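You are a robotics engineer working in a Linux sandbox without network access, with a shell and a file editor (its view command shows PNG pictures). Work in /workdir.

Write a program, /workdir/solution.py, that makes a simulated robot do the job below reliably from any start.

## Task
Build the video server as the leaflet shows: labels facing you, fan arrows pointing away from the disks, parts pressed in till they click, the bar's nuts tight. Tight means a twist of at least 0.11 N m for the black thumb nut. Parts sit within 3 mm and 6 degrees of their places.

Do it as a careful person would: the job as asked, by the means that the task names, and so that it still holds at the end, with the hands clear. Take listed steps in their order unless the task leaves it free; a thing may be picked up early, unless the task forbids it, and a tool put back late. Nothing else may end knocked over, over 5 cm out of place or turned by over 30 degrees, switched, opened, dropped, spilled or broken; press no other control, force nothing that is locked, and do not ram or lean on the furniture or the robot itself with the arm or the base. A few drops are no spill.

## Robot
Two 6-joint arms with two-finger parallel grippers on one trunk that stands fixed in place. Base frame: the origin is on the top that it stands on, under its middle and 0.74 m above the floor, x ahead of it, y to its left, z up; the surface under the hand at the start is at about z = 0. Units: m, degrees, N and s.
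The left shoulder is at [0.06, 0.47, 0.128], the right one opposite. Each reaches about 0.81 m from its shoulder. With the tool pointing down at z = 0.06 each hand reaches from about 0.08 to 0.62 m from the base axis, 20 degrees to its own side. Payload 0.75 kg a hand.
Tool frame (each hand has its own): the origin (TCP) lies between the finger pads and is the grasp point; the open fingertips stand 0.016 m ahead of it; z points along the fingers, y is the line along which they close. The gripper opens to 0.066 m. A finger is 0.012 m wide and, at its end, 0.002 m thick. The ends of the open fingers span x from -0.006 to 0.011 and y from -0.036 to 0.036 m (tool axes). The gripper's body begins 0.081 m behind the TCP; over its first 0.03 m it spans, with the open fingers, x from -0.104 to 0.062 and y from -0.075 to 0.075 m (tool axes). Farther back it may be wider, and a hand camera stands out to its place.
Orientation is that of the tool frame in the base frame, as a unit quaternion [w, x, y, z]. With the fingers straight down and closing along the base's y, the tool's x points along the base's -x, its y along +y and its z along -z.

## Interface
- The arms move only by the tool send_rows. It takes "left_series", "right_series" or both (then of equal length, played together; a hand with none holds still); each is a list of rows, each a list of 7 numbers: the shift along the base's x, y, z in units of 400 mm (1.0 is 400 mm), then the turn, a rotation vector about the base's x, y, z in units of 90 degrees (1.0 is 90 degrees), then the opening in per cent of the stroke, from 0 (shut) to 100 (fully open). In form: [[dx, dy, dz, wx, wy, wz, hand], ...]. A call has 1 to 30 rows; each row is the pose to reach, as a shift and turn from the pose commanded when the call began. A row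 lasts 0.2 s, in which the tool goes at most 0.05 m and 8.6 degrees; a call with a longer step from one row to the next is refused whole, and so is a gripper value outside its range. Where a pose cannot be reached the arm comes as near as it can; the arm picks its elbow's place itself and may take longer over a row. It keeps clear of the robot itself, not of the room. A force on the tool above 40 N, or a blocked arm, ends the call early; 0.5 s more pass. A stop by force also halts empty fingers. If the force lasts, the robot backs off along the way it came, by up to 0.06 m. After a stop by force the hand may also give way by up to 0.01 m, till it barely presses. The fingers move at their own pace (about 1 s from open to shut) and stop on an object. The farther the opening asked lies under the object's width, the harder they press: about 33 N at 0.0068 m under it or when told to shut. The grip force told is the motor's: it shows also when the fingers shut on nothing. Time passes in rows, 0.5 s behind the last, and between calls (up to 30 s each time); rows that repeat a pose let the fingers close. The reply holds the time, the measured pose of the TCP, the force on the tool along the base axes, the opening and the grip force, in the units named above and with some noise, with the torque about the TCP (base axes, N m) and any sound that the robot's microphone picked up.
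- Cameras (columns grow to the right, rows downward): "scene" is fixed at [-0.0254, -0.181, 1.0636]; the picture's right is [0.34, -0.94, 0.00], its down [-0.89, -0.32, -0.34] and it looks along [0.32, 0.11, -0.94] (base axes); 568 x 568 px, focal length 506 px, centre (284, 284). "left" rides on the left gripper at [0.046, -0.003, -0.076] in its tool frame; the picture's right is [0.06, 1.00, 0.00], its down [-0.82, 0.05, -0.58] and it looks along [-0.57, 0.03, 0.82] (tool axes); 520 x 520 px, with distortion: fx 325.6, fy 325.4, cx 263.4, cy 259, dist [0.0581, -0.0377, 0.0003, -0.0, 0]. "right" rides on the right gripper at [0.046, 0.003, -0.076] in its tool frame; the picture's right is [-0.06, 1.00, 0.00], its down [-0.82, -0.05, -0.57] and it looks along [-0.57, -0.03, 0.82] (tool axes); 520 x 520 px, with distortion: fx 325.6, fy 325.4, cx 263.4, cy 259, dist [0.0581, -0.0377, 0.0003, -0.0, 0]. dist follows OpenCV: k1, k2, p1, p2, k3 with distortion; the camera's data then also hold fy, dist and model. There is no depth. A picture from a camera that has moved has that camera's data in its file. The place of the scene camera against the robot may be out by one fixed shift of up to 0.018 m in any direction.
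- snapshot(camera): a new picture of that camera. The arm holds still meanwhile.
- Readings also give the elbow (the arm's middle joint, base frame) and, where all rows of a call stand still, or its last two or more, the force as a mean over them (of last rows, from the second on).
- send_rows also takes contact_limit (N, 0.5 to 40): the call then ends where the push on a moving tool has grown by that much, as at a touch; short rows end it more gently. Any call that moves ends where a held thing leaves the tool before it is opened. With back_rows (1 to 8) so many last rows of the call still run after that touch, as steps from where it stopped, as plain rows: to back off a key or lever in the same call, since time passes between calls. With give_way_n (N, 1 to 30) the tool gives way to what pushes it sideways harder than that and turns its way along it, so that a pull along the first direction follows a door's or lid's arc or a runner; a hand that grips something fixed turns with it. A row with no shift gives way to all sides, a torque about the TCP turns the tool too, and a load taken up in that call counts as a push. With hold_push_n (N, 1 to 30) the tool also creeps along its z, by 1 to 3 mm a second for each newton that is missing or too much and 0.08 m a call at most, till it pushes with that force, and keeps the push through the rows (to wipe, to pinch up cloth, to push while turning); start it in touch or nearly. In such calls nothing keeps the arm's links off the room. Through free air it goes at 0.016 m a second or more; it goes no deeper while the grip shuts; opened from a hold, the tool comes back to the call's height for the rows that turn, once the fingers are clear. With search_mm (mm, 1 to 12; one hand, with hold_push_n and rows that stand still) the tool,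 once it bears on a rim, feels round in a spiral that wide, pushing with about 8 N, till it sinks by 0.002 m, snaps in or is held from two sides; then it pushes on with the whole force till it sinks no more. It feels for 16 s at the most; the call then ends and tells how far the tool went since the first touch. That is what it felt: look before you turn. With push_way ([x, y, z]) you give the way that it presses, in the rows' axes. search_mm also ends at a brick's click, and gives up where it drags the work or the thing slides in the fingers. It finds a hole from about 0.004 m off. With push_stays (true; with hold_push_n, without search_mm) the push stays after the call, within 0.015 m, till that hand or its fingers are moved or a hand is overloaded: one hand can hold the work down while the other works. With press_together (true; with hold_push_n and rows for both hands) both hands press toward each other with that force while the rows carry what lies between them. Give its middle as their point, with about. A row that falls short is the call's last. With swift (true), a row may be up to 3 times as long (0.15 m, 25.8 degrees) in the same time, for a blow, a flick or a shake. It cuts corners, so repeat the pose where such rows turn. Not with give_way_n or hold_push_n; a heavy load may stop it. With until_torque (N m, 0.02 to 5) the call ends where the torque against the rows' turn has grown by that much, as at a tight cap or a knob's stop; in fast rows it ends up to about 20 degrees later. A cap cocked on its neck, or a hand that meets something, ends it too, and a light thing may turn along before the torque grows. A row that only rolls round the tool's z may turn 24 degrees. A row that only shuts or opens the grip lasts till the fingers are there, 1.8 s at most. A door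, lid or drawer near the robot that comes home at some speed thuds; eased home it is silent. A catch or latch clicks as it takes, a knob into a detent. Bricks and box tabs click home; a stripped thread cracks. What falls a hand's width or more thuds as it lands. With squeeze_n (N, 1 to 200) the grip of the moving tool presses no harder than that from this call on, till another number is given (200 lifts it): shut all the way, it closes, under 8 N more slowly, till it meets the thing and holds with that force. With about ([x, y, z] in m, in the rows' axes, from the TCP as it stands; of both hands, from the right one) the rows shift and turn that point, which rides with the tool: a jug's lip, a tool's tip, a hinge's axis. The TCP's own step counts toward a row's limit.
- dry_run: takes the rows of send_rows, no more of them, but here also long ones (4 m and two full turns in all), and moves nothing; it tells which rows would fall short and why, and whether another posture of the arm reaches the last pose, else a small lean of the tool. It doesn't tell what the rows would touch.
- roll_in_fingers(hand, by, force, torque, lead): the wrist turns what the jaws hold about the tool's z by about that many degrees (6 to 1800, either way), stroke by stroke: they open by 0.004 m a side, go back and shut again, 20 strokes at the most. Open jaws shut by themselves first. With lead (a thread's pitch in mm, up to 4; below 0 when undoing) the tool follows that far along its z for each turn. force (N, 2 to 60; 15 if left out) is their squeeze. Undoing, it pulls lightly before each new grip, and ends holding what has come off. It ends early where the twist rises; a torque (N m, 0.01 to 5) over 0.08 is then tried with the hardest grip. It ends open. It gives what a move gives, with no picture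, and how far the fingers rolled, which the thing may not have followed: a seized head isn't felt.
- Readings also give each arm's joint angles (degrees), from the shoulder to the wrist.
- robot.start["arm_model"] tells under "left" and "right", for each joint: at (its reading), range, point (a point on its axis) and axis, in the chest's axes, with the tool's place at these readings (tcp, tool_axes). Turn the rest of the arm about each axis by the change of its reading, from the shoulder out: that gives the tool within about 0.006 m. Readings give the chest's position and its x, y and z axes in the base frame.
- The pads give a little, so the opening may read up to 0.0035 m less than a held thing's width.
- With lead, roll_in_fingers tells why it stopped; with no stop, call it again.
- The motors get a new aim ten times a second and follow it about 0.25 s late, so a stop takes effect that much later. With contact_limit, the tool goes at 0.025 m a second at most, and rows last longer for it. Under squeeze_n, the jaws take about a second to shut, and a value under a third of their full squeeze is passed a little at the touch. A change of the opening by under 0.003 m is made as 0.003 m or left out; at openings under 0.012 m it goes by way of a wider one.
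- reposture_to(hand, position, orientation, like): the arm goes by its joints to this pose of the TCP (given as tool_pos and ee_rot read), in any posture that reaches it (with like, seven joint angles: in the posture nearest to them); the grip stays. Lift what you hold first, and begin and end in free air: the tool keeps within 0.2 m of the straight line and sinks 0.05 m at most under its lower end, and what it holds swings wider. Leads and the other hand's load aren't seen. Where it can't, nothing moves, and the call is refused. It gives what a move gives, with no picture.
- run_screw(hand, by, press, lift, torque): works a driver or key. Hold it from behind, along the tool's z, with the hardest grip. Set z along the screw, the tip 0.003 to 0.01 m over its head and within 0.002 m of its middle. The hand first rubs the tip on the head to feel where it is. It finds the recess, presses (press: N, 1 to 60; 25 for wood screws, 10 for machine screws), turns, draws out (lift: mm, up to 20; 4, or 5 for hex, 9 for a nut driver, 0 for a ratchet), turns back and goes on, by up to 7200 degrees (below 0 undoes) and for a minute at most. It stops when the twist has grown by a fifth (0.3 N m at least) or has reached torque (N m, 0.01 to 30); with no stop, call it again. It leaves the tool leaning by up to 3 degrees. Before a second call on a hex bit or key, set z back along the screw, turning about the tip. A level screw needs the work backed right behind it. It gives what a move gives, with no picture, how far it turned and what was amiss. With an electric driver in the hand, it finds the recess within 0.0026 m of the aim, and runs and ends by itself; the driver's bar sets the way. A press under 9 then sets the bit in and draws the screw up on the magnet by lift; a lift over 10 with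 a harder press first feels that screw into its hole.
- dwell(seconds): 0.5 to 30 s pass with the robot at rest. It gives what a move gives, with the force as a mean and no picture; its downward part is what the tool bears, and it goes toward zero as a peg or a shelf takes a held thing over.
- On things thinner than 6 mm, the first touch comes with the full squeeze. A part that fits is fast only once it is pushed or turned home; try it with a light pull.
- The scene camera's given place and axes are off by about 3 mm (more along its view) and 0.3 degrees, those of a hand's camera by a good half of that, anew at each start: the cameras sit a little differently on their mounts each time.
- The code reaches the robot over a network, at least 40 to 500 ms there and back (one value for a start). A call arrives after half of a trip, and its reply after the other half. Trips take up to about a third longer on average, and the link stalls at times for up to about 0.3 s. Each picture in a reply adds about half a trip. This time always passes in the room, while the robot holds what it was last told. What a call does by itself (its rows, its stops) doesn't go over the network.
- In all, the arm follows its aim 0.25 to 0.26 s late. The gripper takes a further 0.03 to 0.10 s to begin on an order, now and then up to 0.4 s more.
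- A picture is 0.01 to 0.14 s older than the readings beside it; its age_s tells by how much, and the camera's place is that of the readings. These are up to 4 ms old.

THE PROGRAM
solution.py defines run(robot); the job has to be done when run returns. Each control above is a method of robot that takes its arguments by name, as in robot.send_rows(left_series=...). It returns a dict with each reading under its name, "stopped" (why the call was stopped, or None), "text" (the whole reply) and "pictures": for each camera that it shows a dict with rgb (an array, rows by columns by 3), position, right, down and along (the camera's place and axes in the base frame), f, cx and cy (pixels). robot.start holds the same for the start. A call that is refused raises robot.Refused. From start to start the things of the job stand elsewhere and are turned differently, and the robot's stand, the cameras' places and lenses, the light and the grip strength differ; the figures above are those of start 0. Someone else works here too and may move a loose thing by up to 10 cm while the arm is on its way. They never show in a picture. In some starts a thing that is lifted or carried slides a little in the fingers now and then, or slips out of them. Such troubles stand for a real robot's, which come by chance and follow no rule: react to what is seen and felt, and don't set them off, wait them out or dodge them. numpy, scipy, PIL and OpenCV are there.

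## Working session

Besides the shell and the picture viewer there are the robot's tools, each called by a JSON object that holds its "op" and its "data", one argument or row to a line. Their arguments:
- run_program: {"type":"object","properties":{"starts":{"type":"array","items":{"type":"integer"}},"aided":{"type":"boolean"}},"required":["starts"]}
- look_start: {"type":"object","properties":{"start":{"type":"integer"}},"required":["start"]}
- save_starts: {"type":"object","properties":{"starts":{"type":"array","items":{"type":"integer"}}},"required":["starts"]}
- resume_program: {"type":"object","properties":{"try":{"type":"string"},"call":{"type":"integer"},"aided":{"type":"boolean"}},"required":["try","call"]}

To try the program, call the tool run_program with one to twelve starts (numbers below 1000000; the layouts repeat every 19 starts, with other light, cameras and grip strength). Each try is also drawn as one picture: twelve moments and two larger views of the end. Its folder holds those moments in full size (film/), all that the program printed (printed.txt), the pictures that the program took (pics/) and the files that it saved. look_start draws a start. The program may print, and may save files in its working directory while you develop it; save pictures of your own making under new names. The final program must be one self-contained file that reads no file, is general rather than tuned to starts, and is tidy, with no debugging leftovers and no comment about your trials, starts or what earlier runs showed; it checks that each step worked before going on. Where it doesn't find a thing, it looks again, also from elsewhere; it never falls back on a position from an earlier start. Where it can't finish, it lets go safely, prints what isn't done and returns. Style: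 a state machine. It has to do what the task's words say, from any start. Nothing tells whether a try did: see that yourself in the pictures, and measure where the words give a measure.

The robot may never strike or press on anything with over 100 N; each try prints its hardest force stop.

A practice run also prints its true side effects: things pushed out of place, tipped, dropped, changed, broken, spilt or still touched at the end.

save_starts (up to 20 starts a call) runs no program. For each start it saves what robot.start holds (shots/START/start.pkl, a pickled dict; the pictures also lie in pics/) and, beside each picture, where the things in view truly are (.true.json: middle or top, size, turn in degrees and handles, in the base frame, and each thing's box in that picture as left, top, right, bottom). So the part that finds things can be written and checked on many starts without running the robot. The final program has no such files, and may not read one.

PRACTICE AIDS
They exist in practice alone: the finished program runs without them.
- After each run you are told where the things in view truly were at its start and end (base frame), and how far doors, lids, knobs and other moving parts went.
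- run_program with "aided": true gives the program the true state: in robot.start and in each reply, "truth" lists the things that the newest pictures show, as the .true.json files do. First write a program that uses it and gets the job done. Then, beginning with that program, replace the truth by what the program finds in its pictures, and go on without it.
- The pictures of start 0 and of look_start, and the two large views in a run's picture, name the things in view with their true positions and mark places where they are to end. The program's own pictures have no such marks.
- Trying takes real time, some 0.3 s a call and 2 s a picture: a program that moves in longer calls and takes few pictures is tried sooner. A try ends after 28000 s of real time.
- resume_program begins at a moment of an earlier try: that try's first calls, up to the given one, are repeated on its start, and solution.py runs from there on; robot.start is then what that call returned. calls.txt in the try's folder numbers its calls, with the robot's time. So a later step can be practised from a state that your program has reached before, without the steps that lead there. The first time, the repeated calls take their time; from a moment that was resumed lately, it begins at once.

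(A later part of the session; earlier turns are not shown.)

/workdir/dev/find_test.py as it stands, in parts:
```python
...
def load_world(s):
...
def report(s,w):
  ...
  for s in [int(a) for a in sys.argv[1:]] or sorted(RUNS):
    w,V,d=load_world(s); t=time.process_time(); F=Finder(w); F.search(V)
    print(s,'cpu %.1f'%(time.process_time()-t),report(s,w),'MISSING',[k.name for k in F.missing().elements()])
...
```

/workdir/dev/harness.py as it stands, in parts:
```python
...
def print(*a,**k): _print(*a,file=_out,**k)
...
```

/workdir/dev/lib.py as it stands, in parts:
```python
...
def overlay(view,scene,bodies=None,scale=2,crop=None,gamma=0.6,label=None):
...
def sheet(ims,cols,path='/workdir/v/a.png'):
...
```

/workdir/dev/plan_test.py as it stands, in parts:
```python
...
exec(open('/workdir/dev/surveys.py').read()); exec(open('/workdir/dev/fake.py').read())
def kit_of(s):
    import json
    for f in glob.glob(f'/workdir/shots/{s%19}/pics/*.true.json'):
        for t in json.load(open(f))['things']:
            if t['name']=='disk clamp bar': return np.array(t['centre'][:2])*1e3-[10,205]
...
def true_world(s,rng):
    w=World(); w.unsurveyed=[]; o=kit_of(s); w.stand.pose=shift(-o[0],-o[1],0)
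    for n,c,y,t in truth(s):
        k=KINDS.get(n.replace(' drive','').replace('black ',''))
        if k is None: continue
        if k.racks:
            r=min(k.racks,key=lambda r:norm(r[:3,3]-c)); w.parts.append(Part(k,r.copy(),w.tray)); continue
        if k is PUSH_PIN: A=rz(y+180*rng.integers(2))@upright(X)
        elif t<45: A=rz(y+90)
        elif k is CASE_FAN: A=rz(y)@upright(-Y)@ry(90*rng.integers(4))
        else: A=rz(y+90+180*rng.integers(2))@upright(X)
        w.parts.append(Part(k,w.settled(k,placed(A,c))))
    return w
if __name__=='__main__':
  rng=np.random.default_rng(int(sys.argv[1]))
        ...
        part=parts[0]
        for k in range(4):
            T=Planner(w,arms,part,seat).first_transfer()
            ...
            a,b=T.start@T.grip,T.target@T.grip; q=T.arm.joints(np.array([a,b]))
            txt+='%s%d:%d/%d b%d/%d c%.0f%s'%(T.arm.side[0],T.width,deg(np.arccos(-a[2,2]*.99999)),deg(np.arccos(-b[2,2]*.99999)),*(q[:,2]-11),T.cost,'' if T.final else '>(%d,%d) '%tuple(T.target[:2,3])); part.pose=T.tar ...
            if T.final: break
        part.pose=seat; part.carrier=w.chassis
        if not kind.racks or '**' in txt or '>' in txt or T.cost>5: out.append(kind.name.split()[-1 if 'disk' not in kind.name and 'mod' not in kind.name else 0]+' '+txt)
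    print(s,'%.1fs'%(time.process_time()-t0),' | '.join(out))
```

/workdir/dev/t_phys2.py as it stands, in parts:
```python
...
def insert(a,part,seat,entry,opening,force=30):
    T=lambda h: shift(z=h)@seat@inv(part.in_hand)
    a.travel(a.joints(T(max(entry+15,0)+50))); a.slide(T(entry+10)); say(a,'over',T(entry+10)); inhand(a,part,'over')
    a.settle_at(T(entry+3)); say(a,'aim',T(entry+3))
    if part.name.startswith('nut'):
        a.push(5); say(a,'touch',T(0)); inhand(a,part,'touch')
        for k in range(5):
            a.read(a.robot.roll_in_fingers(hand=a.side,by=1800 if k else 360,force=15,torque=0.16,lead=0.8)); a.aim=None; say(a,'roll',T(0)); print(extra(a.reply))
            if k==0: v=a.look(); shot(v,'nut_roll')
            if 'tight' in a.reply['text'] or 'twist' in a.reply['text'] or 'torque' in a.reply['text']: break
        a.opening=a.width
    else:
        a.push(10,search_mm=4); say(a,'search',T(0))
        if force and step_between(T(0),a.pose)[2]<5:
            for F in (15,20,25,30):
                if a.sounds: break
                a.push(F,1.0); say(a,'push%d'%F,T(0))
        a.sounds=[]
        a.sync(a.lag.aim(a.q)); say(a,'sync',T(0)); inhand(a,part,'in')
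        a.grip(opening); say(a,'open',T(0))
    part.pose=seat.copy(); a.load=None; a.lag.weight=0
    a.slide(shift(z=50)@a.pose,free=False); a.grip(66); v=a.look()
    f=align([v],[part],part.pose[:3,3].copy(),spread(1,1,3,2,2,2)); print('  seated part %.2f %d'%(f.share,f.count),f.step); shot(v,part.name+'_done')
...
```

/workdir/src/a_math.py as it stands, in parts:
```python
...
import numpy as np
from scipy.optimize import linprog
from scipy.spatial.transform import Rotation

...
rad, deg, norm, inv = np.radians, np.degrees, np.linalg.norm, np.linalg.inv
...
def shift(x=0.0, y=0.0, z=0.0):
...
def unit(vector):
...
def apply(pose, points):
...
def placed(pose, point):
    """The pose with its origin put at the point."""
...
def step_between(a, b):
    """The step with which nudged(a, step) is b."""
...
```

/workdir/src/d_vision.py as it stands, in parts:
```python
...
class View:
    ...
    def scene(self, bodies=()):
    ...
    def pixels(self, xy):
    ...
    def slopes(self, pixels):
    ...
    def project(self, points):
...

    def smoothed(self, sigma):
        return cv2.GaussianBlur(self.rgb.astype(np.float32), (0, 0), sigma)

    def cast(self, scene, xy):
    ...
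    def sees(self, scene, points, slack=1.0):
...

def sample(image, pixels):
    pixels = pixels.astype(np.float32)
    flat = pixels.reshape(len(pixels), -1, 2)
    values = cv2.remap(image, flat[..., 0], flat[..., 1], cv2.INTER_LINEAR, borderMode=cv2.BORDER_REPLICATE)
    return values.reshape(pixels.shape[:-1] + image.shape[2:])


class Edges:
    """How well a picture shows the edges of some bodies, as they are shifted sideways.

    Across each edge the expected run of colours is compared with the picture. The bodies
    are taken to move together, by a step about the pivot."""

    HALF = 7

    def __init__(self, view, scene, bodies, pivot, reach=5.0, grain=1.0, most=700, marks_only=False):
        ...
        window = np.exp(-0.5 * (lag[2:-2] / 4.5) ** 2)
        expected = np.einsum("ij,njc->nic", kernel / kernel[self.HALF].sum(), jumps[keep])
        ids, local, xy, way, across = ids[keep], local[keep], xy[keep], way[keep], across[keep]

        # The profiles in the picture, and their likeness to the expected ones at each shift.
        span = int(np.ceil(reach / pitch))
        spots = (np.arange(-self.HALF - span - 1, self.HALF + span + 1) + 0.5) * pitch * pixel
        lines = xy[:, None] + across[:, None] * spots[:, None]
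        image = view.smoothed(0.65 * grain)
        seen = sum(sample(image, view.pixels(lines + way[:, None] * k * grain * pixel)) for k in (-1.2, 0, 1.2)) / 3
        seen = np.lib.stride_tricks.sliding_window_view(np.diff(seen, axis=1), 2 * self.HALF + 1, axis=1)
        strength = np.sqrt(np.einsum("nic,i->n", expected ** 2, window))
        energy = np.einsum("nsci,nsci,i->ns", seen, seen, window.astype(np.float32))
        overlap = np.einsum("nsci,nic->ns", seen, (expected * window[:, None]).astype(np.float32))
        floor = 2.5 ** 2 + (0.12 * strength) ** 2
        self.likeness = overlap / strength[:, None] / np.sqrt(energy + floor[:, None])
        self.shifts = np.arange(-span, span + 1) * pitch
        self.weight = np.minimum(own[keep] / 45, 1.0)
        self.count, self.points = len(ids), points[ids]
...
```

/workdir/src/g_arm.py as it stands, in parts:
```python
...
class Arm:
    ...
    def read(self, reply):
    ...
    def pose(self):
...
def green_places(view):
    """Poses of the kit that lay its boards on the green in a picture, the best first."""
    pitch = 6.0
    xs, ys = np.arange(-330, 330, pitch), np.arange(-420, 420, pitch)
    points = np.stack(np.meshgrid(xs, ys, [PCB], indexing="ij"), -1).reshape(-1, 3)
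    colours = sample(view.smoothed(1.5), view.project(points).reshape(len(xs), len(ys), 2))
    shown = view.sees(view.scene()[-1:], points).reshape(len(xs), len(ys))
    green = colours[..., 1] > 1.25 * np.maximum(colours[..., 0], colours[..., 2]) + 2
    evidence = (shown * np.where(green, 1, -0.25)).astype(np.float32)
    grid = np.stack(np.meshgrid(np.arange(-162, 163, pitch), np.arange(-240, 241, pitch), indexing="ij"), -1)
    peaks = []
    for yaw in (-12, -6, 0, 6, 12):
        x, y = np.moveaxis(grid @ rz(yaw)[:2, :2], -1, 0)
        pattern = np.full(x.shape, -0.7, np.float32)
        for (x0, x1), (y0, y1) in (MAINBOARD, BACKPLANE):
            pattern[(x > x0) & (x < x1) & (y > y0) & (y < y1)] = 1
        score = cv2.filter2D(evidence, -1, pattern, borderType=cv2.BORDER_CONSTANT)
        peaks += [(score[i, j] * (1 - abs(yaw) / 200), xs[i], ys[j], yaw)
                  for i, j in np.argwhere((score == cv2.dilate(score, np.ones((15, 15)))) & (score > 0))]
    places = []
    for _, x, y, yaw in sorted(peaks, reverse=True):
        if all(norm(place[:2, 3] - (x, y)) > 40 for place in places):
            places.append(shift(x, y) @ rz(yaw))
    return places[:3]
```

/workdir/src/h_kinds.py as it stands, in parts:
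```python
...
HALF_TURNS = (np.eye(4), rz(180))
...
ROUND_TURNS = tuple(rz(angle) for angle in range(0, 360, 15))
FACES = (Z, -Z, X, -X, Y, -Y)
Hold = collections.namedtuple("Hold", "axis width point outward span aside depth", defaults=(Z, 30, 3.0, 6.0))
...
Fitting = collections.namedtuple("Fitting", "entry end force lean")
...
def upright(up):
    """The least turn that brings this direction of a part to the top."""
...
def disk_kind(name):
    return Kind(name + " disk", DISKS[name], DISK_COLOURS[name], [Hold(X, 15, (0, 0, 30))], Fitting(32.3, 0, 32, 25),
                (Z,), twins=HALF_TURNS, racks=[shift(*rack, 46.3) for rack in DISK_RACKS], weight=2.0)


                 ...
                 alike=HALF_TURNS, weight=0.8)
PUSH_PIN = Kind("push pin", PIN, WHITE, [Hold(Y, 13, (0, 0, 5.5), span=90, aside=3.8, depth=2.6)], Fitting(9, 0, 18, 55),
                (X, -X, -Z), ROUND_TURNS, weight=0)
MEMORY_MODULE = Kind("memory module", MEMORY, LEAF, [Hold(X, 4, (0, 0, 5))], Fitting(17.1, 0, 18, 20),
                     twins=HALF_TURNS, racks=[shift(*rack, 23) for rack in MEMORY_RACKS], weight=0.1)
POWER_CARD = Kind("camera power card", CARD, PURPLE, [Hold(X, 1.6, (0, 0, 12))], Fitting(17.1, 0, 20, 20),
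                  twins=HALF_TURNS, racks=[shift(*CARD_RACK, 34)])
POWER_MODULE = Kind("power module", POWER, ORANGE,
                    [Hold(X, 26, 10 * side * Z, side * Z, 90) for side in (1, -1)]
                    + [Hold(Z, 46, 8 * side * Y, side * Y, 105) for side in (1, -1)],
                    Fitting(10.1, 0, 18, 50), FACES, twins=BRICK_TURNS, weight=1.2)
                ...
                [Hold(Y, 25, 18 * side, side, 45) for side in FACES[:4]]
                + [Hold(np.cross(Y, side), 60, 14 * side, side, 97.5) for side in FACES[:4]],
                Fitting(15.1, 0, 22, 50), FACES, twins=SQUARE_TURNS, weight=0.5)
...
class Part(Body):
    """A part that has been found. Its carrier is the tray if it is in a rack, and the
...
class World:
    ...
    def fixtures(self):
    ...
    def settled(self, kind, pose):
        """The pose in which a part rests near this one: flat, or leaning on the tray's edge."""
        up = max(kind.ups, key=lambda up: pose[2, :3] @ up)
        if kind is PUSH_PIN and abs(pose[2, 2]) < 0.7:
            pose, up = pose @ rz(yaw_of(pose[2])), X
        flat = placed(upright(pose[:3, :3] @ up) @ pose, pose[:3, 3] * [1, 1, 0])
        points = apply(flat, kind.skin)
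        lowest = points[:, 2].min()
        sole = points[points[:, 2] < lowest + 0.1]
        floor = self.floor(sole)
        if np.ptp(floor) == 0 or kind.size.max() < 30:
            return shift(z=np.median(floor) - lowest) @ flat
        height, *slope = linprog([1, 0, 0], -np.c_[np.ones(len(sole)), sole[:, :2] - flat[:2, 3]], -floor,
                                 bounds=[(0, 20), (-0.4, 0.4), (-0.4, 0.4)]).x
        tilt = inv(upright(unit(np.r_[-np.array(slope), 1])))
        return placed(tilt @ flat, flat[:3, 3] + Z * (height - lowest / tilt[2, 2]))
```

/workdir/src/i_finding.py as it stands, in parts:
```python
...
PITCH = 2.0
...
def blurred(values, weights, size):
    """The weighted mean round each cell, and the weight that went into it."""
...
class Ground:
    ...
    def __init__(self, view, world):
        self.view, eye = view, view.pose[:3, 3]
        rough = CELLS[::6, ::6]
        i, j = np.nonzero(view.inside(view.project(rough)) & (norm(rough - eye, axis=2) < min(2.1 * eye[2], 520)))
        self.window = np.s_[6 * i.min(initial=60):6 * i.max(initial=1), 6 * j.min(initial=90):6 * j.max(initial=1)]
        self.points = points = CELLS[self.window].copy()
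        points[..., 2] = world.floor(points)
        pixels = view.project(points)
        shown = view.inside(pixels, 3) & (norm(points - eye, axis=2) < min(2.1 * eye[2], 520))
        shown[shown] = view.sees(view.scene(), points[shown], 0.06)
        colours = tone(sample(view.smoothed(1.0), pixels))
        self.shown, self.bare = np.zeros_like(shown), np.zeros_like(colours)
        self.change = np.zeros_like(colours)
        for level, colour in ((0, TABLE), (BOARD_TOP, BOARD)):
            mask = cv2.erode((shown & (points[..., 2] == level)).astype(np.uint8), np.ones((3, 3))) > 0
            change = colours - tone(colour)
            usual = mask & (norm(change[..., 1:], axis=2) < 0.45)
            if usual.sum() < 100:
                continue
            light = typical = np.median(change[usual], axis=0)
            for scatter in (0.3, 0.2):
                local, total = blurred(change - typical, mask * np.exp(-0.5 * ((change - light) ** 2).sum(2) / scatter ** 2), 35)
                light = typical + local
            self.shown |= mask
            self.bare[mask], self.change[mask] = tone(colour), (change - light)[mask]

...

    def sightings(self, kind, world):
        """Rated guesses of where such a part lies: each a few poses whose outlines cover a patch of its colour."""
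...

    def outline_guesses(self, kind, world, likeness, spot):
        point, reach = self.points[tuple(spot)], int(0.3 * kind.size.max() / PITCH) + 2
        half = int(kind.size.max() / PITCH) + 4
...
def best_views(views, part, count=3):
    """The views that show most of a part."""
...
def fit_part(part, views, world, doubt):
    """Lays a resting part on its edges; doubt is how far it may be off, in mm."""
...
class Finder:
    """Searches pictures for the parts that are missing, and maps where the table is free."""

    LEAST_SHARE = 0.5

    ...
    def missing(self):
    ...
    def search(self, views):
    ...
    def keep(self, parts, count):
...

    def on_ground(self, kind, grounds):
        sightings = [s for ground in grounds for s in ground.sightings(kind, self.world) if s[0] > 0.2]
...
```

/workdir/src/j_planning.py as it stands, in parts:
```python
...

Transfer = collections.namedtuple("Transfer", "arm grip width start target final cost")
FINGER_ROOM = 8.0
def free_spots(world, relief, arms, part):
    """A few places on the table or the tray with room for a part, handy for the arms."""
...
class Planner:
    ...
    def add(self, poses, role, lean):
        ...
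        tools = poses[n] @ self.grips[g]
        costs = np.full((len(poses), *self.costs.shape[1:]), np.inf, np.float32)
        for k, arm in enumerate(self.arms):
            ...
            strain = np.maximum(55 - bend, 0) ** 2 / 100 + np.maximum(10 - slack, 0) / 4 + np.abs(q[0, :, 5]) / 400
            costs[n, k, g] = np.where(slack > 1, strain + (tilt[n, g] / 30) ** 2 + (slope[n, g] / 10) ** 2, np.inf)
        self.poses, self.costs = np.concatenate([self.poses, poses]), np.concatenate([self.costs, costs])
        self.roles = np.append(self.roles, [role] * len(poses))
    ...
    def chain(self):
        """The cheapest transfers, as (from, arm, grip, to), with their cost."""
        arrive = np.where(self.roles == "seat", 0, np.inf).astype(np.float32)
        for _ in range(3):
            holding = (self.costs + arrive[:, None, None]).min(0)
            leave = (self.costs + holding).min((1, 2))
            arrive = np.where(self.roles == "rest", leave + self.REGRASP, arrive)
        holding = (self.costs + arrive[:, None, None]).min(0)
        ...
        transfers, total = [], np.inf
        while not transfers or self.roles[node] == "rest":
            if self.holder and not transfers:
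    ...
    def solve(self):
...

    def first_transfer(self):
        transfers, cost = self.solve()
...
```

```bash
cd /workdir; python - <<'E'
p='/workdir/src/j_planning.py'; s=open(p).read()
old=s[s.index('    def first_transfer(self):'):]
s=s.replace(old,'''    def rests(self):
        """Poses in which the part can be put down: in an empty rack, or on a free spot."""
        others = [part.pose[:3, 3] for part in self.world.parts if part is not self.part]
        racks = [rack for rack in (self.world.tray.pose @ rack for rack in self.kind.racks)
                 if all(norm(rack[:3, 3] - other) > 20 for other in others)]
        self.add(np.array([rack @ same for rack in racks for same in self.kind.alike]).reshape(-1, 4, 4), "rack", 56)
        attitudes = [yaw @ upright(up) for up in self.kind.ups for yaw in ROUND_TURNS]
        heights = [-apply(attitude, self.kind.shape.corners)[:, 2].min() for attitude in attitudes]
        self.add(np.array([placed(attitude, spot + height * Z)
                           for spot in free_spots(self.world, self.relief, self.arms, self.part)
                           for attitude, height in zip(attitudes, heights)]).reshape(-1, 4, 4), "spot", 56)

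    def first_transfer(self):
        transfers, cost = self.solve()
        if cost > self.GOOD_ENOUGH:
            self.rests()
            transfers, cost = self.solve()
        if transfers:
            start, k, g, end = transfers[0]
            return Transfer(self.arms[k], self.grips[g], self.widths[g], self.poses[start], self.poses[end],
                            self.roles[end], cost)
''')
s=s.replace('arm grip width start target final cost','arm grip width start target role cost')
s=s.replace('''        arrive = np.where(self.roles == "seat", 0, np.inf).astype(np.float32)
''','''        arrive = np.where(self.roles == "seat", 0, np.inf).astype(np.float32)
        between = (self.roles == "rack") | (self.roles == "spot")
''')
s=s.replace('np.where(self.roles == "rest", leave','np.where(between, leave').replace('self.roles[node] == "rest":','between[node]:')
s=s.replace('''            costs[n, k, g] = np.where(slack > 1, strain + (tilt[n, g] / 30) ** 2 + (slope[n, g] / 10) ** 2, np.inf)
''','''            costs[n, k, g] = np.where(slack > 1, strain + awkward, np.inf)
''')
s=s.replace('''        costs = np.full((len(poses), *self.costs''','''        awkward = (1 + (role == "seat")) * (tilt[n, g] / 30) ** 2 + (slope[n, g] / 10) ** 2 + 0.5 * (self.widths[g] > 55)
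        costs = np.full((len(poses), *self.costs''')
open(p,'w').write(s)
p='/workdir/src/h_kinds.py'; s=open(p).read()
s=s.replace('''                (X, -X, -Z), ROUND_TURNS, weight=0)''','''                (X, -Z), ROUND_TURNS, racks=[shift(*stand, STAND_TOP + 1.5) for stand in PIN_STANDS], weight=0)''')
s=s.replace('''                    + [Hold(Z, 46, 8 * side * Y, side * Y, 105) for side in (1, -1)],''','''                    + [Hold(Z, 46, 4 * face + 8 * end, unit(face + end), 60) for face in (X, -X) for end in (Y, -Y)],''')
s=s.replace('''                + [Hold(np.cross(Y, side), 60, 14 * side, side, 97.5) for side in FACES[:4]],''','''                + [Hold(np.cross(Y, side), 60, 4 * face + 12 * side, unit(face + side), 52.5)
                   for face in (Y, -Y) for side in FACES[:4]],''')
s=s.replace('''                (Z,), twins=HALF_TURNS, racks=[shift(*rack, 46.3)''','''                (), twins=HALF_TURNS, racks=[shift(*rack, 46.3)''')
s=s.replace('''Fitting(17.1, 0, 18, 20),
                     twins''','''Fitting(17.1, 0, 18, 20),
                     (), twins''').replace('''Fitting(17.1, 0, 20, 20),
                  twins''','''Fitting(17.1, 0, 20, 20),
                  (), twins''')
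open(p,'w').write(s)
p='/workdir/dev/plan_test.py'; s=open(p).read()
s=s.replace("'' if T.final else","'' if T.role=='seat' else").replace("if T.final: break","if T.role=='seat': break").replace("if k.racks:","if k.racks and k is not PUSH_PIN:").replace("if not kind.racks or","if not kind.racks or kind is PUSH_PIN or").replace("range(4):","range(5):")
open(p,'w').write(s)
E
python dev/plan_test.py 0 | cut -c1-420
```

```text
0 2.2s sink r40:0/0 b85/93 c0 | pin r13:0/0 b66/106 c19>(100,-340) r13:45/45 b84/70 c13>(135,-340) r13:0/0 b98/101 c2 | pin r13:45/45 b107/54 c10 | power r46:45/45 b81/69 c24>(80,-220) r26:45/45 b123/81 c13>(80,-440) r26:7/7 b120/78 c2 | fan r60:40/37 b127/91 c6 | fan r60:7/7 b68/117 c17>(80,-320) r60:52/37 b108/104 c9 | nut r19:10/10 b45/49 c2 | nut l19:25/25 b60/74 c8>(140,360) l19:5/5 b101/58 c0
1 0.9s sink r40:0/0 b73/87 c0 | pin r13:15/0 b41/97 c25>(-180,-80) r13:37/52 b62/94 c13>(135,-290) r13:0/0 b82/95 c2 | pin r13:15/0 b73/99 c17>(-180,-80) r13:52/37 b137/55 c7 | power r46:45/45 b108/82 c24>(20,-440) r26:45/45 b110/112 c13>(180,-440) r26:7/7 b84/67 c2 | fan r25:10/10 b99/51 c1 | fan r25:0/0 b107/60 c0 | nut l19:0/0 b129/72 c0 | nut l19:10/10 b84/54 c0
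2 1.4s sink r40:0/0 b63/75 c0 | pin r13:0/0 b42/102 c22>(-180,-140) r13:45/45 b130/60 c13>(135,-340) r13:0/0 b82/84 c2 | power r46:45/45 b77/63 c24>(-240,-120) r26:45/45 b117/93 c13>(-240,-240) r26:7/7 b128/54 c2 | fan r60:3/7 b59/86 c17>(80,-340) r60:60/30 b83/65 c8 | fan r60:45/45 b113/91 c9 | nut l19:0/0 b63/85 c0 | nut l19:0/0 b87/53 c0
3 0.6s sink r40:0/0 b63/75 c0 | pin **NONE[127.  14.  15.] | pin r13:37/52 b135/55 c10 | power r46:41/45 b117/81 c23>(20,-440) r26:45/45 b112/130 c13>(100,-440) r26:7/7 b103/54 c2 | fan r60:15/15 b94/46 c3 | fan r60:52/37 b56/87 c9 | nut l19:0/0 b70/85 c0 | nut l19:0/0 b145/53 c0
4 0.8s sink r40:0/0 b64/75 c0 | pin r13:45/45 b116/117 c14>(135,-340) r13:0/0 b82/84 c2 | pin r13:52/37 b77/46 c9 | power r46:0/0 b137/96 c29>(-240,-120) r46:45/45 b133/55 c23>(-240,180) l26:45/45 b121/70 c13>(-200,-180) r26:7/7 b115/54 c2 | fan r60:15/15 b94/46 c3 | fan r60:52/37 b70/87 c10 | nut l19:0/0 b41/85 c4 | nut l19:10/10 b60/53 c2
5 1.9s sink r40:0/0 b76/81 c0 | pin r13:7/7 b51/88 c19>(160,-440) r13:37/52 b58/116 c13>(135,-340) r13:0/0 b94/90 c2 | power r46:45/45 b136/66 c24>(160,-440) r26:45/45 b122/121 c13>(80,-220) r26:7/7 b94/66 c2 | fan r60:45/45 b96/130 c13>(-180,-120) l60:7/7 b50/63 c1 | fan r60:0/0 b119/96 c16>(80,-280) r60:52/37 b97/93 c9 | nut l19:0/0 b80/90 c0 | nut l19:30/30 b61/74 c8>(140,360) l19:0/0 b100/65 c0
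6 2.6s sink r40:0/0 b73/87 c0 | pin r13:0/0 b44/99 c20>(-180,-80) r13:45/45 b128/94 c13>(135,-290) r13:0/0 b82/95 c2 | pin **NONE[ 280. -278.    7.] | power r46:0/0 b89/116 c29>(20,-440) r46:45/45 b82/118 c23>(-240,-80) r26:45/45 b125/77 c13>(-200,-140) r26:7/7 b117/67 c2 | fan r60:0/0 b51/101 c17>(80,-320) r60:60/30 b95/77 c9 | fan r60:0/0 b141/96 c16>(80,-320) r60:52/37 b135/97 c9 | nut l19:0/0 b58/72 c0 | nut l19:
7 1.7s sink r40:0/0 b58/75 c0 | pin r13:0/0 b127/99 c19>(80,-360) r13:45/45 b125/117 c13>(135,-340) r13:0/0 b82/84 c2 | pin r13:0/0 b99/102 c15>(-180,-140) r13:52/37 b139/46 c9 | power r46:45/45 b32/72 c31>(-200,-180) r26:45/45 b103/130 c13>(100,-440) r26:7/7 b103/54 c2 | fan l60:7/7 b45/119 c19>(-240,140) r60:60/30 b71/65 c9 | fan r60:60/30 b132/81 c9 | nut l19:5/5 b70/89 c0 | nut l19:10/10 b55/53 c2
8 1.1s sink r40:0/0 b70/75 c0 | pin r13:45/45 b110/60 c13>(135,-340) r13:0/0 b82/84 c2 | pin r13:0/0 b96/98 c15>(80,-360) r13:52/37 b76/46 c9 | power r46:37/52 b93/119 c25>(-240,-120) r26:45/45 b62/130 c13>(100,-440) r26:7/7 b103/54 c2 | fan r60:15/15 b109/46 c3 | fan r60:60/30 b134/81 c9 | nut l19:0/0 b55/85 c0 | nut **NONE[294. 211.   6.]
9 1.4s sink r40:0/0 b74/98 c0 | pin r13:0/0 b100/96 c19>(80,-260) r13:45/45 b56/123 c13>(135,-340) r13:0/0 b89/105 c2 | pin **NONE[ 169. -316.    7.] | power r46:37/52 b71/63 c25>(140,-440) r26:45/45 b122/131 c13>(-240,-20) r26:7/7 b103/77 c2 | fan r60:37/52 b142/96 c12>(80,-280) r25:0/0 b97/58 c0 | fan r60:52/37 b149/106 c9 | nut l19:0/0 b72/57 c0 | nut l19:10/10 b49/35 c5
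10 0.8s sink r40:0/0 b55/87 c2 | power r46:35/52 b57/111 c24>(-240,-80) r26:45/45 b131/77 c13>(-200,-140) r26:7/7 b117/67 c2 | fan r25:10/10 b112/51 c1 | fan r60:46/45 b106/101 c12 | nut l19:0/0 b83/72 c0 | nut l19:30/30 b61/74 c9>(60,320) l19:10/10 b108/54 c0
11 2.2s sink r40:0/0 b85/93 c0 | pin r13:15/0 b138/111 c21>(-240,-120) r13:52/37 b140/64 c13>(135,-340) r13:0/0 b98/101 c2 | pin r13:45/45 b107/54 c10 | power r46:45/45 b125/57 c23>(-240,220) l26:52/37 b104/56 c13>(-240,-160) r26:7/7 b122/78 c2 | fan r60:0/0 b72/99 c16>(100,-240) r60:60/30 b79/87 c9 | fan r60:0/0 b112/93 c16>(100,-240) r60:52/37 b82/104 c9 | nut l19:0/0 b72/78 c0 | nut l19:5/5 b142/59 c0
12 1.2s sink r40:0/0 b73/87 c0 | power r26:7/7 b99/67 c2 | fan r60:7/7 b57/107 c16>(80,-320) r60:60/30 b95/77 c9 | fan r60:52/37 b94/97 c11 | nut l19:0/0 b118/72 c0 | nut l19:10/10 b94/54 c0
13 1.5s sink r40:0/0 b90/81 c0 | pin r13:7/7 b60/115 c19>(-240,-160) r13:52/37 b144/54 c13>(135,-290) r13:0/0 b88/90 c2 | power r46:45/45 b82/131 c24>(-220,-140) r26:45/45 b116/75 c13>(100,-480) r26:7/7 b116/66 c2 | fan r25:15/15 b111/47 c2 | fan r60:37/52 b76/97 c13>(80,-280) r25:5/5 b101/53 c0 | nut l19:10/10 b62/98 c1 | nut l19:0/0 b99/65 c0
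14 1.0s sink r40:0/0 b85/93 c0 | pin r13:0/0 b51/87 c19>(200,-380) r13:45/45 b108/63 c13>(135,-340) r13:0/0 b98/101 c2 | pin **NONE[ 281. -259.    7.] | power r46:37/45 b106/145 c23>(80,-440) r26:45/45 b100/81 c13>(80,-440) r26:7/7 b120/78 c2 | fan r25:0/0 b101/54 c0 | fan r25:0/0 b114/68 c0 | nut l19:10/10 b48/87 c2 | nut l19:5/5 b70/58 c0
15 1.6s sink r40:0/0 b76/81 c0 | pin r13:0/0 b49/109 c19>(-240,-160) r13:45/45 b114/68 c13>(135,-340) r13:0/0 b94/90 c2 | power r46:45/45 b64/71 c24>(-200,-140) r26:45/45 b122/98 c13>(-200,-260) r26:7/7 b132/66 c2 | fan r25:15/15 b101/46 c2 | fan r60:0/0 b90/96 c16>(80,-280) r60:52/37 b97/93 c9 | nut l19:10/10 b62/81 c2
16 0.6s sink r40:0/0 b83/93 c0 | pin r13:52/37 b143/64 c13>(135,-340) r13:0/0 b98/101 c2 | pin r13:0/0 b49/102 c15>(100,-280) r13:52/37 b124/60 c7 | power r46:37/52 b92/57 c18>(-200,240) l26:52/37 b113/48 c7 | fan r25:0/0 b101/54 c0 | fan r60:52/37 b150/104 c11 | nut l19:0/0 b139/78 c0 | nut l19:10/10 b73/65 c2
17 1.4s sink r40:0/0 b76/81 c0 | pin r13:0/0 b106/97 c19>(100,-300) r13:45/45 b74/54 c13>(135,-290) r13:0/0 b88/90 c2 | power r46:45/45 b101/89 c24>(40,-440) r26:45/45 b117/119 c13>(80,-220) r26:7/7 b94/66 c2 | fan r25:15/15 b111/47 c2 | fan r60:0/0 b74/75 c16>(220,-400) r60:52/37 b122/93 c9 | nut l19:0/0 b82/90 c0 | nut l19:35/35 b62/69 c9>(140,360) l19:0/0 b100/65 c0
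18 1.7s sink r40:0/0 b85/93 c0 | pin r13:37/52 b132/106 c14>(135,-290) r13:0/0 b94/101 c2 | pin r13:7/7 b91/109 c13>(-180,-80) r13:52/37 b136/60 c7 | power r46:45/45 b61/105 c24>(240,-360) r26:45/45 b94/60 c13>(160,-440) r26:7/7 b102/78 c2 | fan r60:7/7 b68/90 c17>(220,-400) r60:60/30 b124/86 c9 | fan r60:36/45 b110/108 c9 | nut l19:0/0 b71/78 c0 | nut l19:5/5 b141/58 c0
```

```bash
cd /workdir; sed -i 's/\[Hold(Y, 13, (0, 0, 5.5), span=90,/[Hold(Y, 13, (0, 0, 5.5), span=142.5,/' src/h_kinds.py
cat > /tmp/prof.py <<'E'
import sys,cProfile,pstats
sys.argv=['x']; __name__='m'
exec(open('/workdir/dev/find_test.py').read())
w,V,d=load_world(0); F=Finder(w)
cProfile.run('F.search(V)','/tmp/p'); pstats.Stats('/tmp/p').sort_stats('cumtime').print_stats(22)
print(report(0,w))
E
python /tmp/prof.py | cut -c1-150
```

```text
Traceback (most recent call last):
  File "/tmp/prof.py", line 5, in <module>
    cProfile.run('F.search(V)','/tmp/p'); pstats.Stats('/tmp/p').sort_stats('cumtime').print_stats(22)
    ~~~~~~~~~~~~^^^^^^^^^^^^^^^^^^^^^^^^
  File "<string>", line 1, in <module>
  File "/workdir/src/i_finding.py", line 158, in search
    self.keep(self.on_ground(kind, grounds), self.missing()[kind])
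              ~~~~~~~~~~~~~~^^^^^^^^^^^^^^^
  File "/workdir/src/i_finding.py", line 181, in on_ground
    sightings = [s for ground in grounds for s in ground.sightings(kind, self.world) if s[0] > 0.2]
                                                  ~~~~~~~~~~~~~~~~^^^^^^^^^^^^^^^^^^
  File "/workdir/src/i_finding.py", line 69, in sightings
    return [self.outline_guesses(kind, world, likeness, np.array(spot)) for spot in spots]
            ~~~~~~~~~~~~~~~~~~~~^^^^^^^^^^^^^^^^^^^^^^^^^^^^^^^^^^^^^^^
  File "/workdir/src/i_finding.py", line 94, in outline_guesses
    return guesses[0][0], point, self.view, poses
           ~~~~~~~^^^
IndexError: list index out of range
```

```bash
cd /workdir; python - <<'E'
p='/workdir/src/i_finding.py'; s=open(p).read()
old=s[s.index('    def sightings(self, kind, world):'):s.index('    def outline_guesses(')]
s=s.replace(old,'''    def patches(self, kind):
        """The patches that have this sort's colour and about its size: how clearly, and where."""
        likeness = self.likeness(kind)
        size = int(np.sort(kind.size)[1] / PITCH / 3) * 2 + 1
        (inner, seen), (outer, _) = blurred(likeness, self.shown, size), blurred(likeness, self.shown, 3 * size)
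        peaks = (inner - outer) * np.minimum(2 * seen, 1)
        spots = np.argwhere((peaks == cv2.dilate(peaks, np.ones((2 * size + 1,) * 2))) & (peaks > 0.13))
        return [(peaks[tuple(spot)], self, likeness, spot) for spot in spots]

''')
s=s.replace("    def outline_guesses(self, kind, world, likeness, spot):\n",'''    def outline_guesses(self, kind, likeness, spot):
        """The few poses whose outlines best cover a patch, and how well."""
''')
old=s[s.index('    def on_ground(self'):]
s=s.replace(old,'''    def on_ground(self, kind, grounds, count):
        patches = sorted((patch for ground in grounds for patch in ground.patches(kind)), key=lambda patch: -patch[0])
        sightings = []
        for _, ground, likeness, spot in patches:
            point = ground.points[tuple(spot)]
            if (len(sightings) < 6 + 5 * count and ground.view.sees(self.world.parts, point[None])[0]
                    and sum(norm(point - other[1]) < 0.7 * kind.size.max() for other in sightings) < 2):
                sightings.append(ground.outline_guesses(kind, likeness, spot))
        views, parts = [ground.view for ground in grounds], []
        for score, point, view, poses in sorted(sightings, key=lambda sighting: -sighting[0])[:4 + 3 * count]:
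            sure = [part for part in parts if part.share > self.SURE_SHARE]
            if score > 0.2 and len(sure) < count and view.sees(sure, point[None])[0]:
                guesses = [Part(kind, pose) for pose in poses]
                shown = best_views(views, guesses[0]) or [view]
                part = max(guesses, key=lambda guess: fit_part(guess, shown[:2], self.world, 2 + kind.size.max() / 25))
                if part.share > 0.6 * self.LEAST_SHARE:
                    part.views = best_views(views, part, 5)
                    fit_part(part, part.views[:3] or shown, self.world, 2)
                    parts.append(part)
        return parts
''')
s=s.replace('''            self.keep(self.on_ground(kind, grounds), self.missing()[kind])
''','''            count = self.missing()[kind] * bool(kind.ups)
            self.keep(self.on_ground(kind, grounds, count) if count else [], count)
''')
s=s.replace("LEAST_SHARE = 0.5","LEAST_SHARE, SURE_SHARE = 0.45, 0.68")
open(p,'w').write(s)
E
python /tmp/prof.py | cut -c1-150 | grep -v "^$"
```

```text
Fri Dec 25 04:22:17 2026    /tmp/p
         2777059 function calls (2775854 primitive calls) in 23.125 seconds
   Ordered by: cumulative time
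   List reduced from 361 to 22 due to restriction <22>
   ncalls  tottime  percall  cumtime  percall filename:lineno(function)
      114    0.163    0.001    8.145    0.071 /workdir/src/d_vision.py:232(align)
      678    0.491    0.001    7.534    0.011 /workdir/src/d_vision.py:116(__init__)
      4/2    0.003    0.001    6.989    3.494 /workdir/src/i_finding.py:181(on_ground)
   111/54    0.003    0.000    5.860    0.109 /workdir/src/i_finding.py:111(fit_part)
  692/179    0.001    0.000    4.921    0.027 {built-in method builtins.max}
    78/30    0.000    0.000    4.920    0.164 /workdir/src/i_finding.py:195(<lambda>)
     1805    2.643    0.001    4.041    0.002 /workdir/src/d_vision.py:56(cast)
       68    0.078    0.001    2.841    0.042 /workdir/src/i_finding.py:70(outline_guesses)
     4056    0.005    0.000    2.371    0.001 /workdir/src/i_finding.py:87(<genexpr>)
     5408    2.359    0.000    2.359    0.000 {matchTemplate}
     1192    0.035    0.000    1.933    0.002 /workdir/src/d_vision.py:94(sees)
      630    0.003    0.000    1.842    0.003 /workdir/src/d_vision.py:53(smoothed)
4098/3704    0.005    0.000    1.593    0.000 {built-in method builtins.sorted}
       17    0.000    0.000    1.401    0.082 /workdir/src/i_finding.py:162(keep)
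      630    1.387    0.002    1.387    0.002 {GaussianBlur}
     1574    0.021    0.000    1.237    0.001 {built-in method builtins.sum}
       34    0.000    0.000    0.849    0.025 /workdir/src/i_finding.py:173(in_racks)
       17    0.126    0.007    0.812    0.048 /workdir/src/i_finding.py:28(__init__)
      251    0.059    0.000    0.802    0.003 /workdir/src/d_vision.py:196(__init__)
     2452    0.123    0.000    0.731    0.000 /workdir/src/d_vision.py:161(<genexpr>)
    86696    0.685    0.000    0.685    0.000 {method 'reduce' of 'numpy.ufunc' objects}
memory 0.60 [?2], memory 0.49 [11], card 0.66 [34], red 0.72 [116], yellow 0.76 [123], green 0.77 [67], blue 0.71 [68], disk 0.99, power 0.97 [162], f
```

```bash
cd /workdir; python - <<'E'
p='/workdir/src/h_kinds.py'; s=open(p).read()
old=s[s.index('        height, *slope = linprog'):]
s=s.replace(old,'''        slopes = np.stack(np.meshgrid(*[np.linspace(-0.36, 0.36, 37)] * 2), -1).reshape(-1, 2)
        heights = (floor - slopes @ (sole[:, :2] - flat[:2, 3]).T).max(1)
        best = (heights + 0.1 * norm(slopes, axis=1)).argmin()
        tilt = inv(upright(unit(np.r_[-slopes[best], 1])))
        return placed(tilt @ flat, flat[:3, 3] + Z * (heights[best] - lowest / tilt[2, 2]))


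''')
s=s.replace("up = max(kind.ups, key","up = max(kind.ups or [Z], key")
open(p,'w').write(s)
p='/workdir/src/a_math.py'; s=open(p).read()
s=s.replace("from scipy.optimize import linprog\n","")
open(p,'w').write(s)
p='/workdir/src/d_vision.py'; s=open(p).read()
s=s.replace('''    def smoothed(self, sigma):
        return cv2.GaussianBlur(self.rgb.astype(np.float32), (0, 0), sigma)
''','''    def colours(self, pixels, blur):
        """The blurred picture's colours at an array of pixels."""
        flat = pixels.reshape(len(pixels), -1, 2).astype(np.float32)
        low = np.clip([flat[..., k].min() - 3 * blur for k in (0, 1)], 0, self.size - 2).astype(int)
        high = np.clip([flat[..., k].max() + 3 * blur + 2 for k in (0, 1)], 2, self.size).astype(int)
        image = cv2.GaussianBlur(self.rgb[low[1]:high[1], low[0]:high[0]].astype(np.float32), (0, 0), blur)
        values = cv2.remap(image, flat - low.astype(np.float32), None, cv2.INTER_LINEAR, borderMode=cv2.BORDER_REPLICATE)
        return values.reshape(pixels.shape[:-1] + (3,))
''')
old=s[s.index('def sample(image'):s.index('class Edges')]
s=s.replace(old,'')
s=s.replace('''        image = view.smoothed(0.65 * grain)
        seen = sum(sample(image, view.pixels(lines + way[:, None] * k * grain * pixel)) for k in (-1.2, 0, 1.2)) / 3
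''','''        lines = view.pixels(lines)[:, None] + (way[:, None] * np.c_[[-1.2, 0, 1.2]] * grain)[:, :, None]
        seen = view.colours(lines, 0.65 * grain).mean(1)
''')
open(p,'w').write(s)
p='/workdir/src/g_arm.py'; s=open(p).read()
s=s.replace("sample(view.smoothed(1.5), view.project(points).reshape(len(xs), len(ys), 2))","view.colours(view.project(points).reshape(len(xs), len(ys), 2), 1.5)")
open(p,'w').write(s)
p='/workdir/src/i_finding.py'; s=open(p).read()
s=s.replace("sample(view.smoothed(1.0), pixels)","view.colours(pixels, 1.0)")
open(p,'w').write(s)
E
grep -n "smoothed\|sample(" src/*.py; python /tmp/prof.py | cut -c1-150 | grep -v "^$"; time python dev/find_test.py
```

```text
Fri Dec 25 04:22:49 2026    /tmp/p
         2788516 function calls (2787696 primitive calls) in 9.216 seconds
   Ordered by: cumulative time
   List reduced from 309 to 22 due to restriction <22>
   ncalls  tottime  percall  cumtime  percall filename:lineno(function)
        1    0.000    0.000    9.216    9.216 {built-in method builtins.exec}
        1    0.000    0.000    9.216    9.216 <string>:1(<module>)
        1    0.003    0.003    9.216    9.216 /workdir/src/i_finding.py:153(search)
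        5    0.002    0.000    7.684    1.537 /workdir/src/i_finding.py:181(on_ground)
      114    0.002    0.000    4.870    0.043 /workdir/src/i_finding.py:111(fit_part)
      114    0.020    0.000    4.842    0.042 /workdir/src/d_vision.py:231(align)
      678    0.488    0.001    4.370    0.006 /workdir/src/d_vision.py:115(__init__)
  684/284    0.001    0.000    4.047    0.014 {built-in method builtins.max}
       80    0.000    0.000    4.046    0.051 /workdir/src/i_finding.py:195(<lambda>)
     1805    2.099    0.001    3.190    0.002 /workdir/src/d_vision.py:62(cast)
       68    0.057    0.001    2.533    0.037 /workdir/src/i_finding.py:70(outline_guesses)
     4056    0.004    0.000    2.160    0.001 /workdir/src/i_finding.py:87(<genexpr>)
     5408    2.150    0.000    2.150    0.000 {matchTemplate}
     1192    0.027    0.000    1.548    0.001 /workdir/src/d_vision.py:100(sees)
4098/3704    0.003    0.000    1.167    0.000 {built-in method builtins.sorted}
       17    0.000    0.000    0.808    0.048 /workdir/src/i_finding.py:162(keep)
       17    0.110    0.006    0.721    0.042 /workdir/src/i_finding.py:28(__init__)
    89733    0.629    0.000    0.629    0.000 {method 'reduce' of 'numpy.ufunc' objects}
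      251    0.046    0.000    0.578    0.002 /workdir/src/d_vision.py:195(__init__)
       34    0.000    0.000    0.546    0.016 /workdir/src/i_finding.py:173(in_racks)
     3130    0.450    0.000    0.450    0.000 {built-in method numpy._core._multiarray_umath.c_einsum}
memory 0.60 [?2], memory 0.49 [11], card 0.66 [34], red 0.71 [116], yellow 0.76 [123], green 0.77 [67], blue 0.71 [68], disk 0.99, power 0.97 [162], f
0 cpu 7.9 memory 0.60 [?2], memory 0.49 [11], card 0.66 [34], red 0.71 [116], yellow 0.76 [123], green 0.77 [67], blue 0.71 [68], disk 0.99, power 0.97 [162], fan 0.78 e1.6 [?0], **fan 0.77 e2.6[ -72. -388.   18.] [?0], **nut 0.81 e4.6[272. 264.  10.], **nut 0.70 e4.8[152.  -5.  18.], pin 0.98, **pin 0.49 e51.4[ 126. -172.   14.] MISSING ['heat sink']
1 cpu 5.6 **pin 0.53 e119.8[ 136. -340.   19.], memory 0.61 [12], memory 0.47 [10], red 0.74 [140], yellow 0.67 [53], green 0.72 [91], blue 0.57 [89], disk 0.99, power 0.73 [32], sink 0.68, fan 0.88 [127], fan 0.68 [124], nut 0.86, **nut 0.70 e5.8[-86. 343.  18.], pin 0.94 MISSING ['camera power card']
2 cpu 11.5 memory 0.70 [43], memory 0.68 [10], card 0.61 [30], red 0.67 [156], yellow 0.57 [54], green 0.72 [88], blue 0.53 [54], disk 0.98, power 0.97 [16], **sink 0.50 e11.0[ 139. -211.   22.], fan 0.80 e2.1 [?0], **fan 0.47 e11.7[-135.  -12.   24.] [?0], nut 0.81, **nut 0.67 e3.5[135. 144.  17.], **pin 0.99 e144.0[ 203. -418.    6.], pin 0.98 MISSING []
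3 cpu 12.3 memory 0.61 [8], memory 0.46 [11], card 0.52 [?0], red 0.64 [194], yellow 0.56 [50], green 0.80 [122], blue 0.54 [52], disk 0.98, power 0.94 e1.8 [21], **sink 0.58 e10.0[ 139. -208.   22.], fan 0.74 [63], **fan 0.65 e3.8[ 287. -282.   10.] [123], nut 0.89, **nut 0.68 e5.9[128. 178.  18.], pin 0.93 e1.8, **pin 0.61 e213.8[ 194. -189.    6.] MISSING []
4 cpu 9.6 memory 0.62 [10], memory 0.48 [9], card 0.51 [?0], **red 0.65 e45.1[-50. 305.  47.] [99], **yellow 0.66 e89.0[ -5. 305.  47.] [144], disk 0.97, power 0.95 e1.8 [113], **fan 0.72 e3.3[ 200. -255.   16.] [?0], fan 0.51 [53], **nut 0.73 e4.4[130.  57.  18.], **nut 0.67 e5.4[249. 267.  10.], pin 0.94, **pin 0.65 e192.1[ 206. -209.    7.] MISSING ['heat sink', 'green disk', 'blue disk']
5 cpu 9.1 memory 0.79 [12], memory 0.64 [8], card 0.60 [18], red 0.61 [182], yellow 0.47 [55], green 0.73 [140], blue 0.63 [84], disk 0.99, power 0.96 [6], **sink 0.57 e9.6[ 140. -206.   22.], **fan 0.81 e2.9[  38. -415.   15.] [?0], **fan 0.67 e4.2[ 253. -287.   12.] [?0], nut 0.89, nut 0.86, **pin 0.98 e314.9[ 184. -369.    6.], pin 0.91 MISSING []
6 cpu 7.6 memory 0.79 [25], memory 0.67 [?0], card 0.70 [14], red 0.76 [143], yellow 0.69 [57], green 0.73 [89], blue 0.59 [93], disk 0.98, power 0.93 [36], **sink 0.62 e9.4[ 139. -205.   23.], **fan 0.87 e2.6[ 263. -366.   11.] [160], **fan 0.78 e4.5[-116. -410.   19.] [?0], **nut 0.76 e546.7[ -52. -332.   18.], **nut 0.73 e4.5[244. 357.  10.], pin 0.88, **pin 0.56 e116.2[ 370. -204.    7.] MISSING []
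7 cpu 7.5 memory 0.62 [9], card 0.50 [?0], red 0.65 [185], **yellow 0.52 e134.9[-50. 305.  47.] [93], blue 0.47 [40], disk 0.98, power 0.81 e2.2 [80], sink 0.78, fan 0.78 [?0], nut 0.89, **nut 0.77 e5.0[263. 270.   9.], pin 0.91, pin 0.91 MISSING ['memory module', 'case fan', 'green disk']
8 cpu 10.1 **pin 0.53 e155.1[ 135. -290.   19.], memory 0.70 [?0], memory 0.54 [?4], card 0.54 [32], red 0.65 [200], yellow 0.55 [47], green 0.81 [113], blue 0.55 [52], disk 0.99, power 0.86 [33], fan 0.78 e1.9 [?0], fan 0.76 [155], nut 0.93, **nut 0.62 e94.6[ 80. 191.  18.], pin 0.92 MISSING ['heat sink']
9 cpu 11.0 memory 0.73 [13], memory 0.50 [10], card 0.71 [19], red 0.72 [123], yellow 0.75 [121], green 0.78 [71], blue 0.71 [96], disk 1.00, power 0.93 [183], **sink 0.61 e7.7[ 149. -198.   22.], **fan 0.81 e2.6[  31. -442.   11.] [?0], **fan 0.50 e6.4[ -82. -371.   20.] [?0], **nut 0.73 e4.9[251. 305.  10.], **nut 0.71 e4.8[143. 312.  18.], pin 0.97, pin 0.96 MISSING []
10 cpu 7.6 memory 0.66 [?0], memory 0.56 [7], card 0.54 [14], red 0.72 [137], yellow 0.65 [53], green 0.73 [91], blue 0.66 [100], disk 0.99, power 0.91 [162], sink 0.83, fan 0.89 [157], fan 0.81 e1.9 [?0], nut 0.76, **nut 0.74 e5.1[249. 257.  10.], **pin 0.95 e99.0[  99. -324.   14.], **pin 0.66 e99.0[  91. -270.   14.] MISSING []
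12 cpu 8.0 memory 0.75 [22], memory 0.68 [?0], card 0.65 [14], red 0.70 [111], yellow 0.74 [123], green 0.69 [54], blue 0.71 [65], disk 1.00, power 0.93 [113], **sink 0.62 e9.4[ 139. -205.   22.], fan 0.83 e2.5 [?0], fan 0.83 e1.9 [?0], nut 0.80, **nut 0.70 e6.4[125. 309.  18.], **pin 0.98 e99.0[  60. -454.    7.], **pin 0.93 e99.0[ 167. -406.    6.] MISSING []/workdir/src/d_vision.py:91: RuntimeWarning: invalid value encountered in multiply
  got = (enter > leave) & (enter * depth[ids] > 1)

real	1m52.112s
user	1m51.477s
sys	0m0.539s
```

```bash
cd /workdir; cat > /tmp/see.py <<'E'
import sys
args=sys.argv[1:]; __name__='m'
exec(open('/workdir/dev/find_test.py').read())
exec(open('/workdir/dev/plan_test.py').read().split("if __name__")[0].split("\n",3)[3].replace("def kit_of","def kit_of"))
name=args[0]; ims=[]
for s in map(int,args[2:]):
    w,V,d=load_world(s); tw=true_world(s,np.random.default_rng(0))
    for p in tw.parts:
        if p.kind.name!=name: continue
        for v in V: v.scenery=w.fixtures()+[x for x in tw.parts if x is not p]
        sh=best_views(V,p,2); p.carrier=p.carrier and w.tray; p0=p.pose.copy(); f=fit_part(p,sh,w,1.0); print(s,'%.2f'%f,p0[:3,3],step_between(p0,p.pose))
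        for v in sh: ims.append(overlay(v,v.scene([p]),[p],scale=330/2/float(args[1]),crop=(p.pose[:3,3],float(args[1])),label=s)[:328,:328])
sheet(ims[:15],5)
E
python /tmp/see.py "heat sink" 60 0 2 3 4 5 6 8
```

```text
0 0.81 [ 130. -205.   22.] [ 0.29  0.25  1.54  0.11  0.13 -0.11]
2 0.75 [ 130. -205.   22.] [ 0.39 -0.01  0.16  0.22  0.46  0.28]
3 0.82 [ 130. -205.   22.] [ 0.26  0.1   0.32 -0.03  0.84 -0.01]
4 0.82 [ 129. -205.   22.] [ 1.22  0.07  0.5  -0.14  0.74 -0.03]
5 0.81 [ 130. -205.   22.] [ 0.36 -0.03  0.27 -0.17  0.51 -0.09]
6 0.82 [ 130. -205.   22.] [0.28 0.39 0.72 0.04 0.64 0.04]
8 0.83 [ 128. -238.   22.] [-0.07  0.81  1.28 -0.37 -0.19 -0.07]
```

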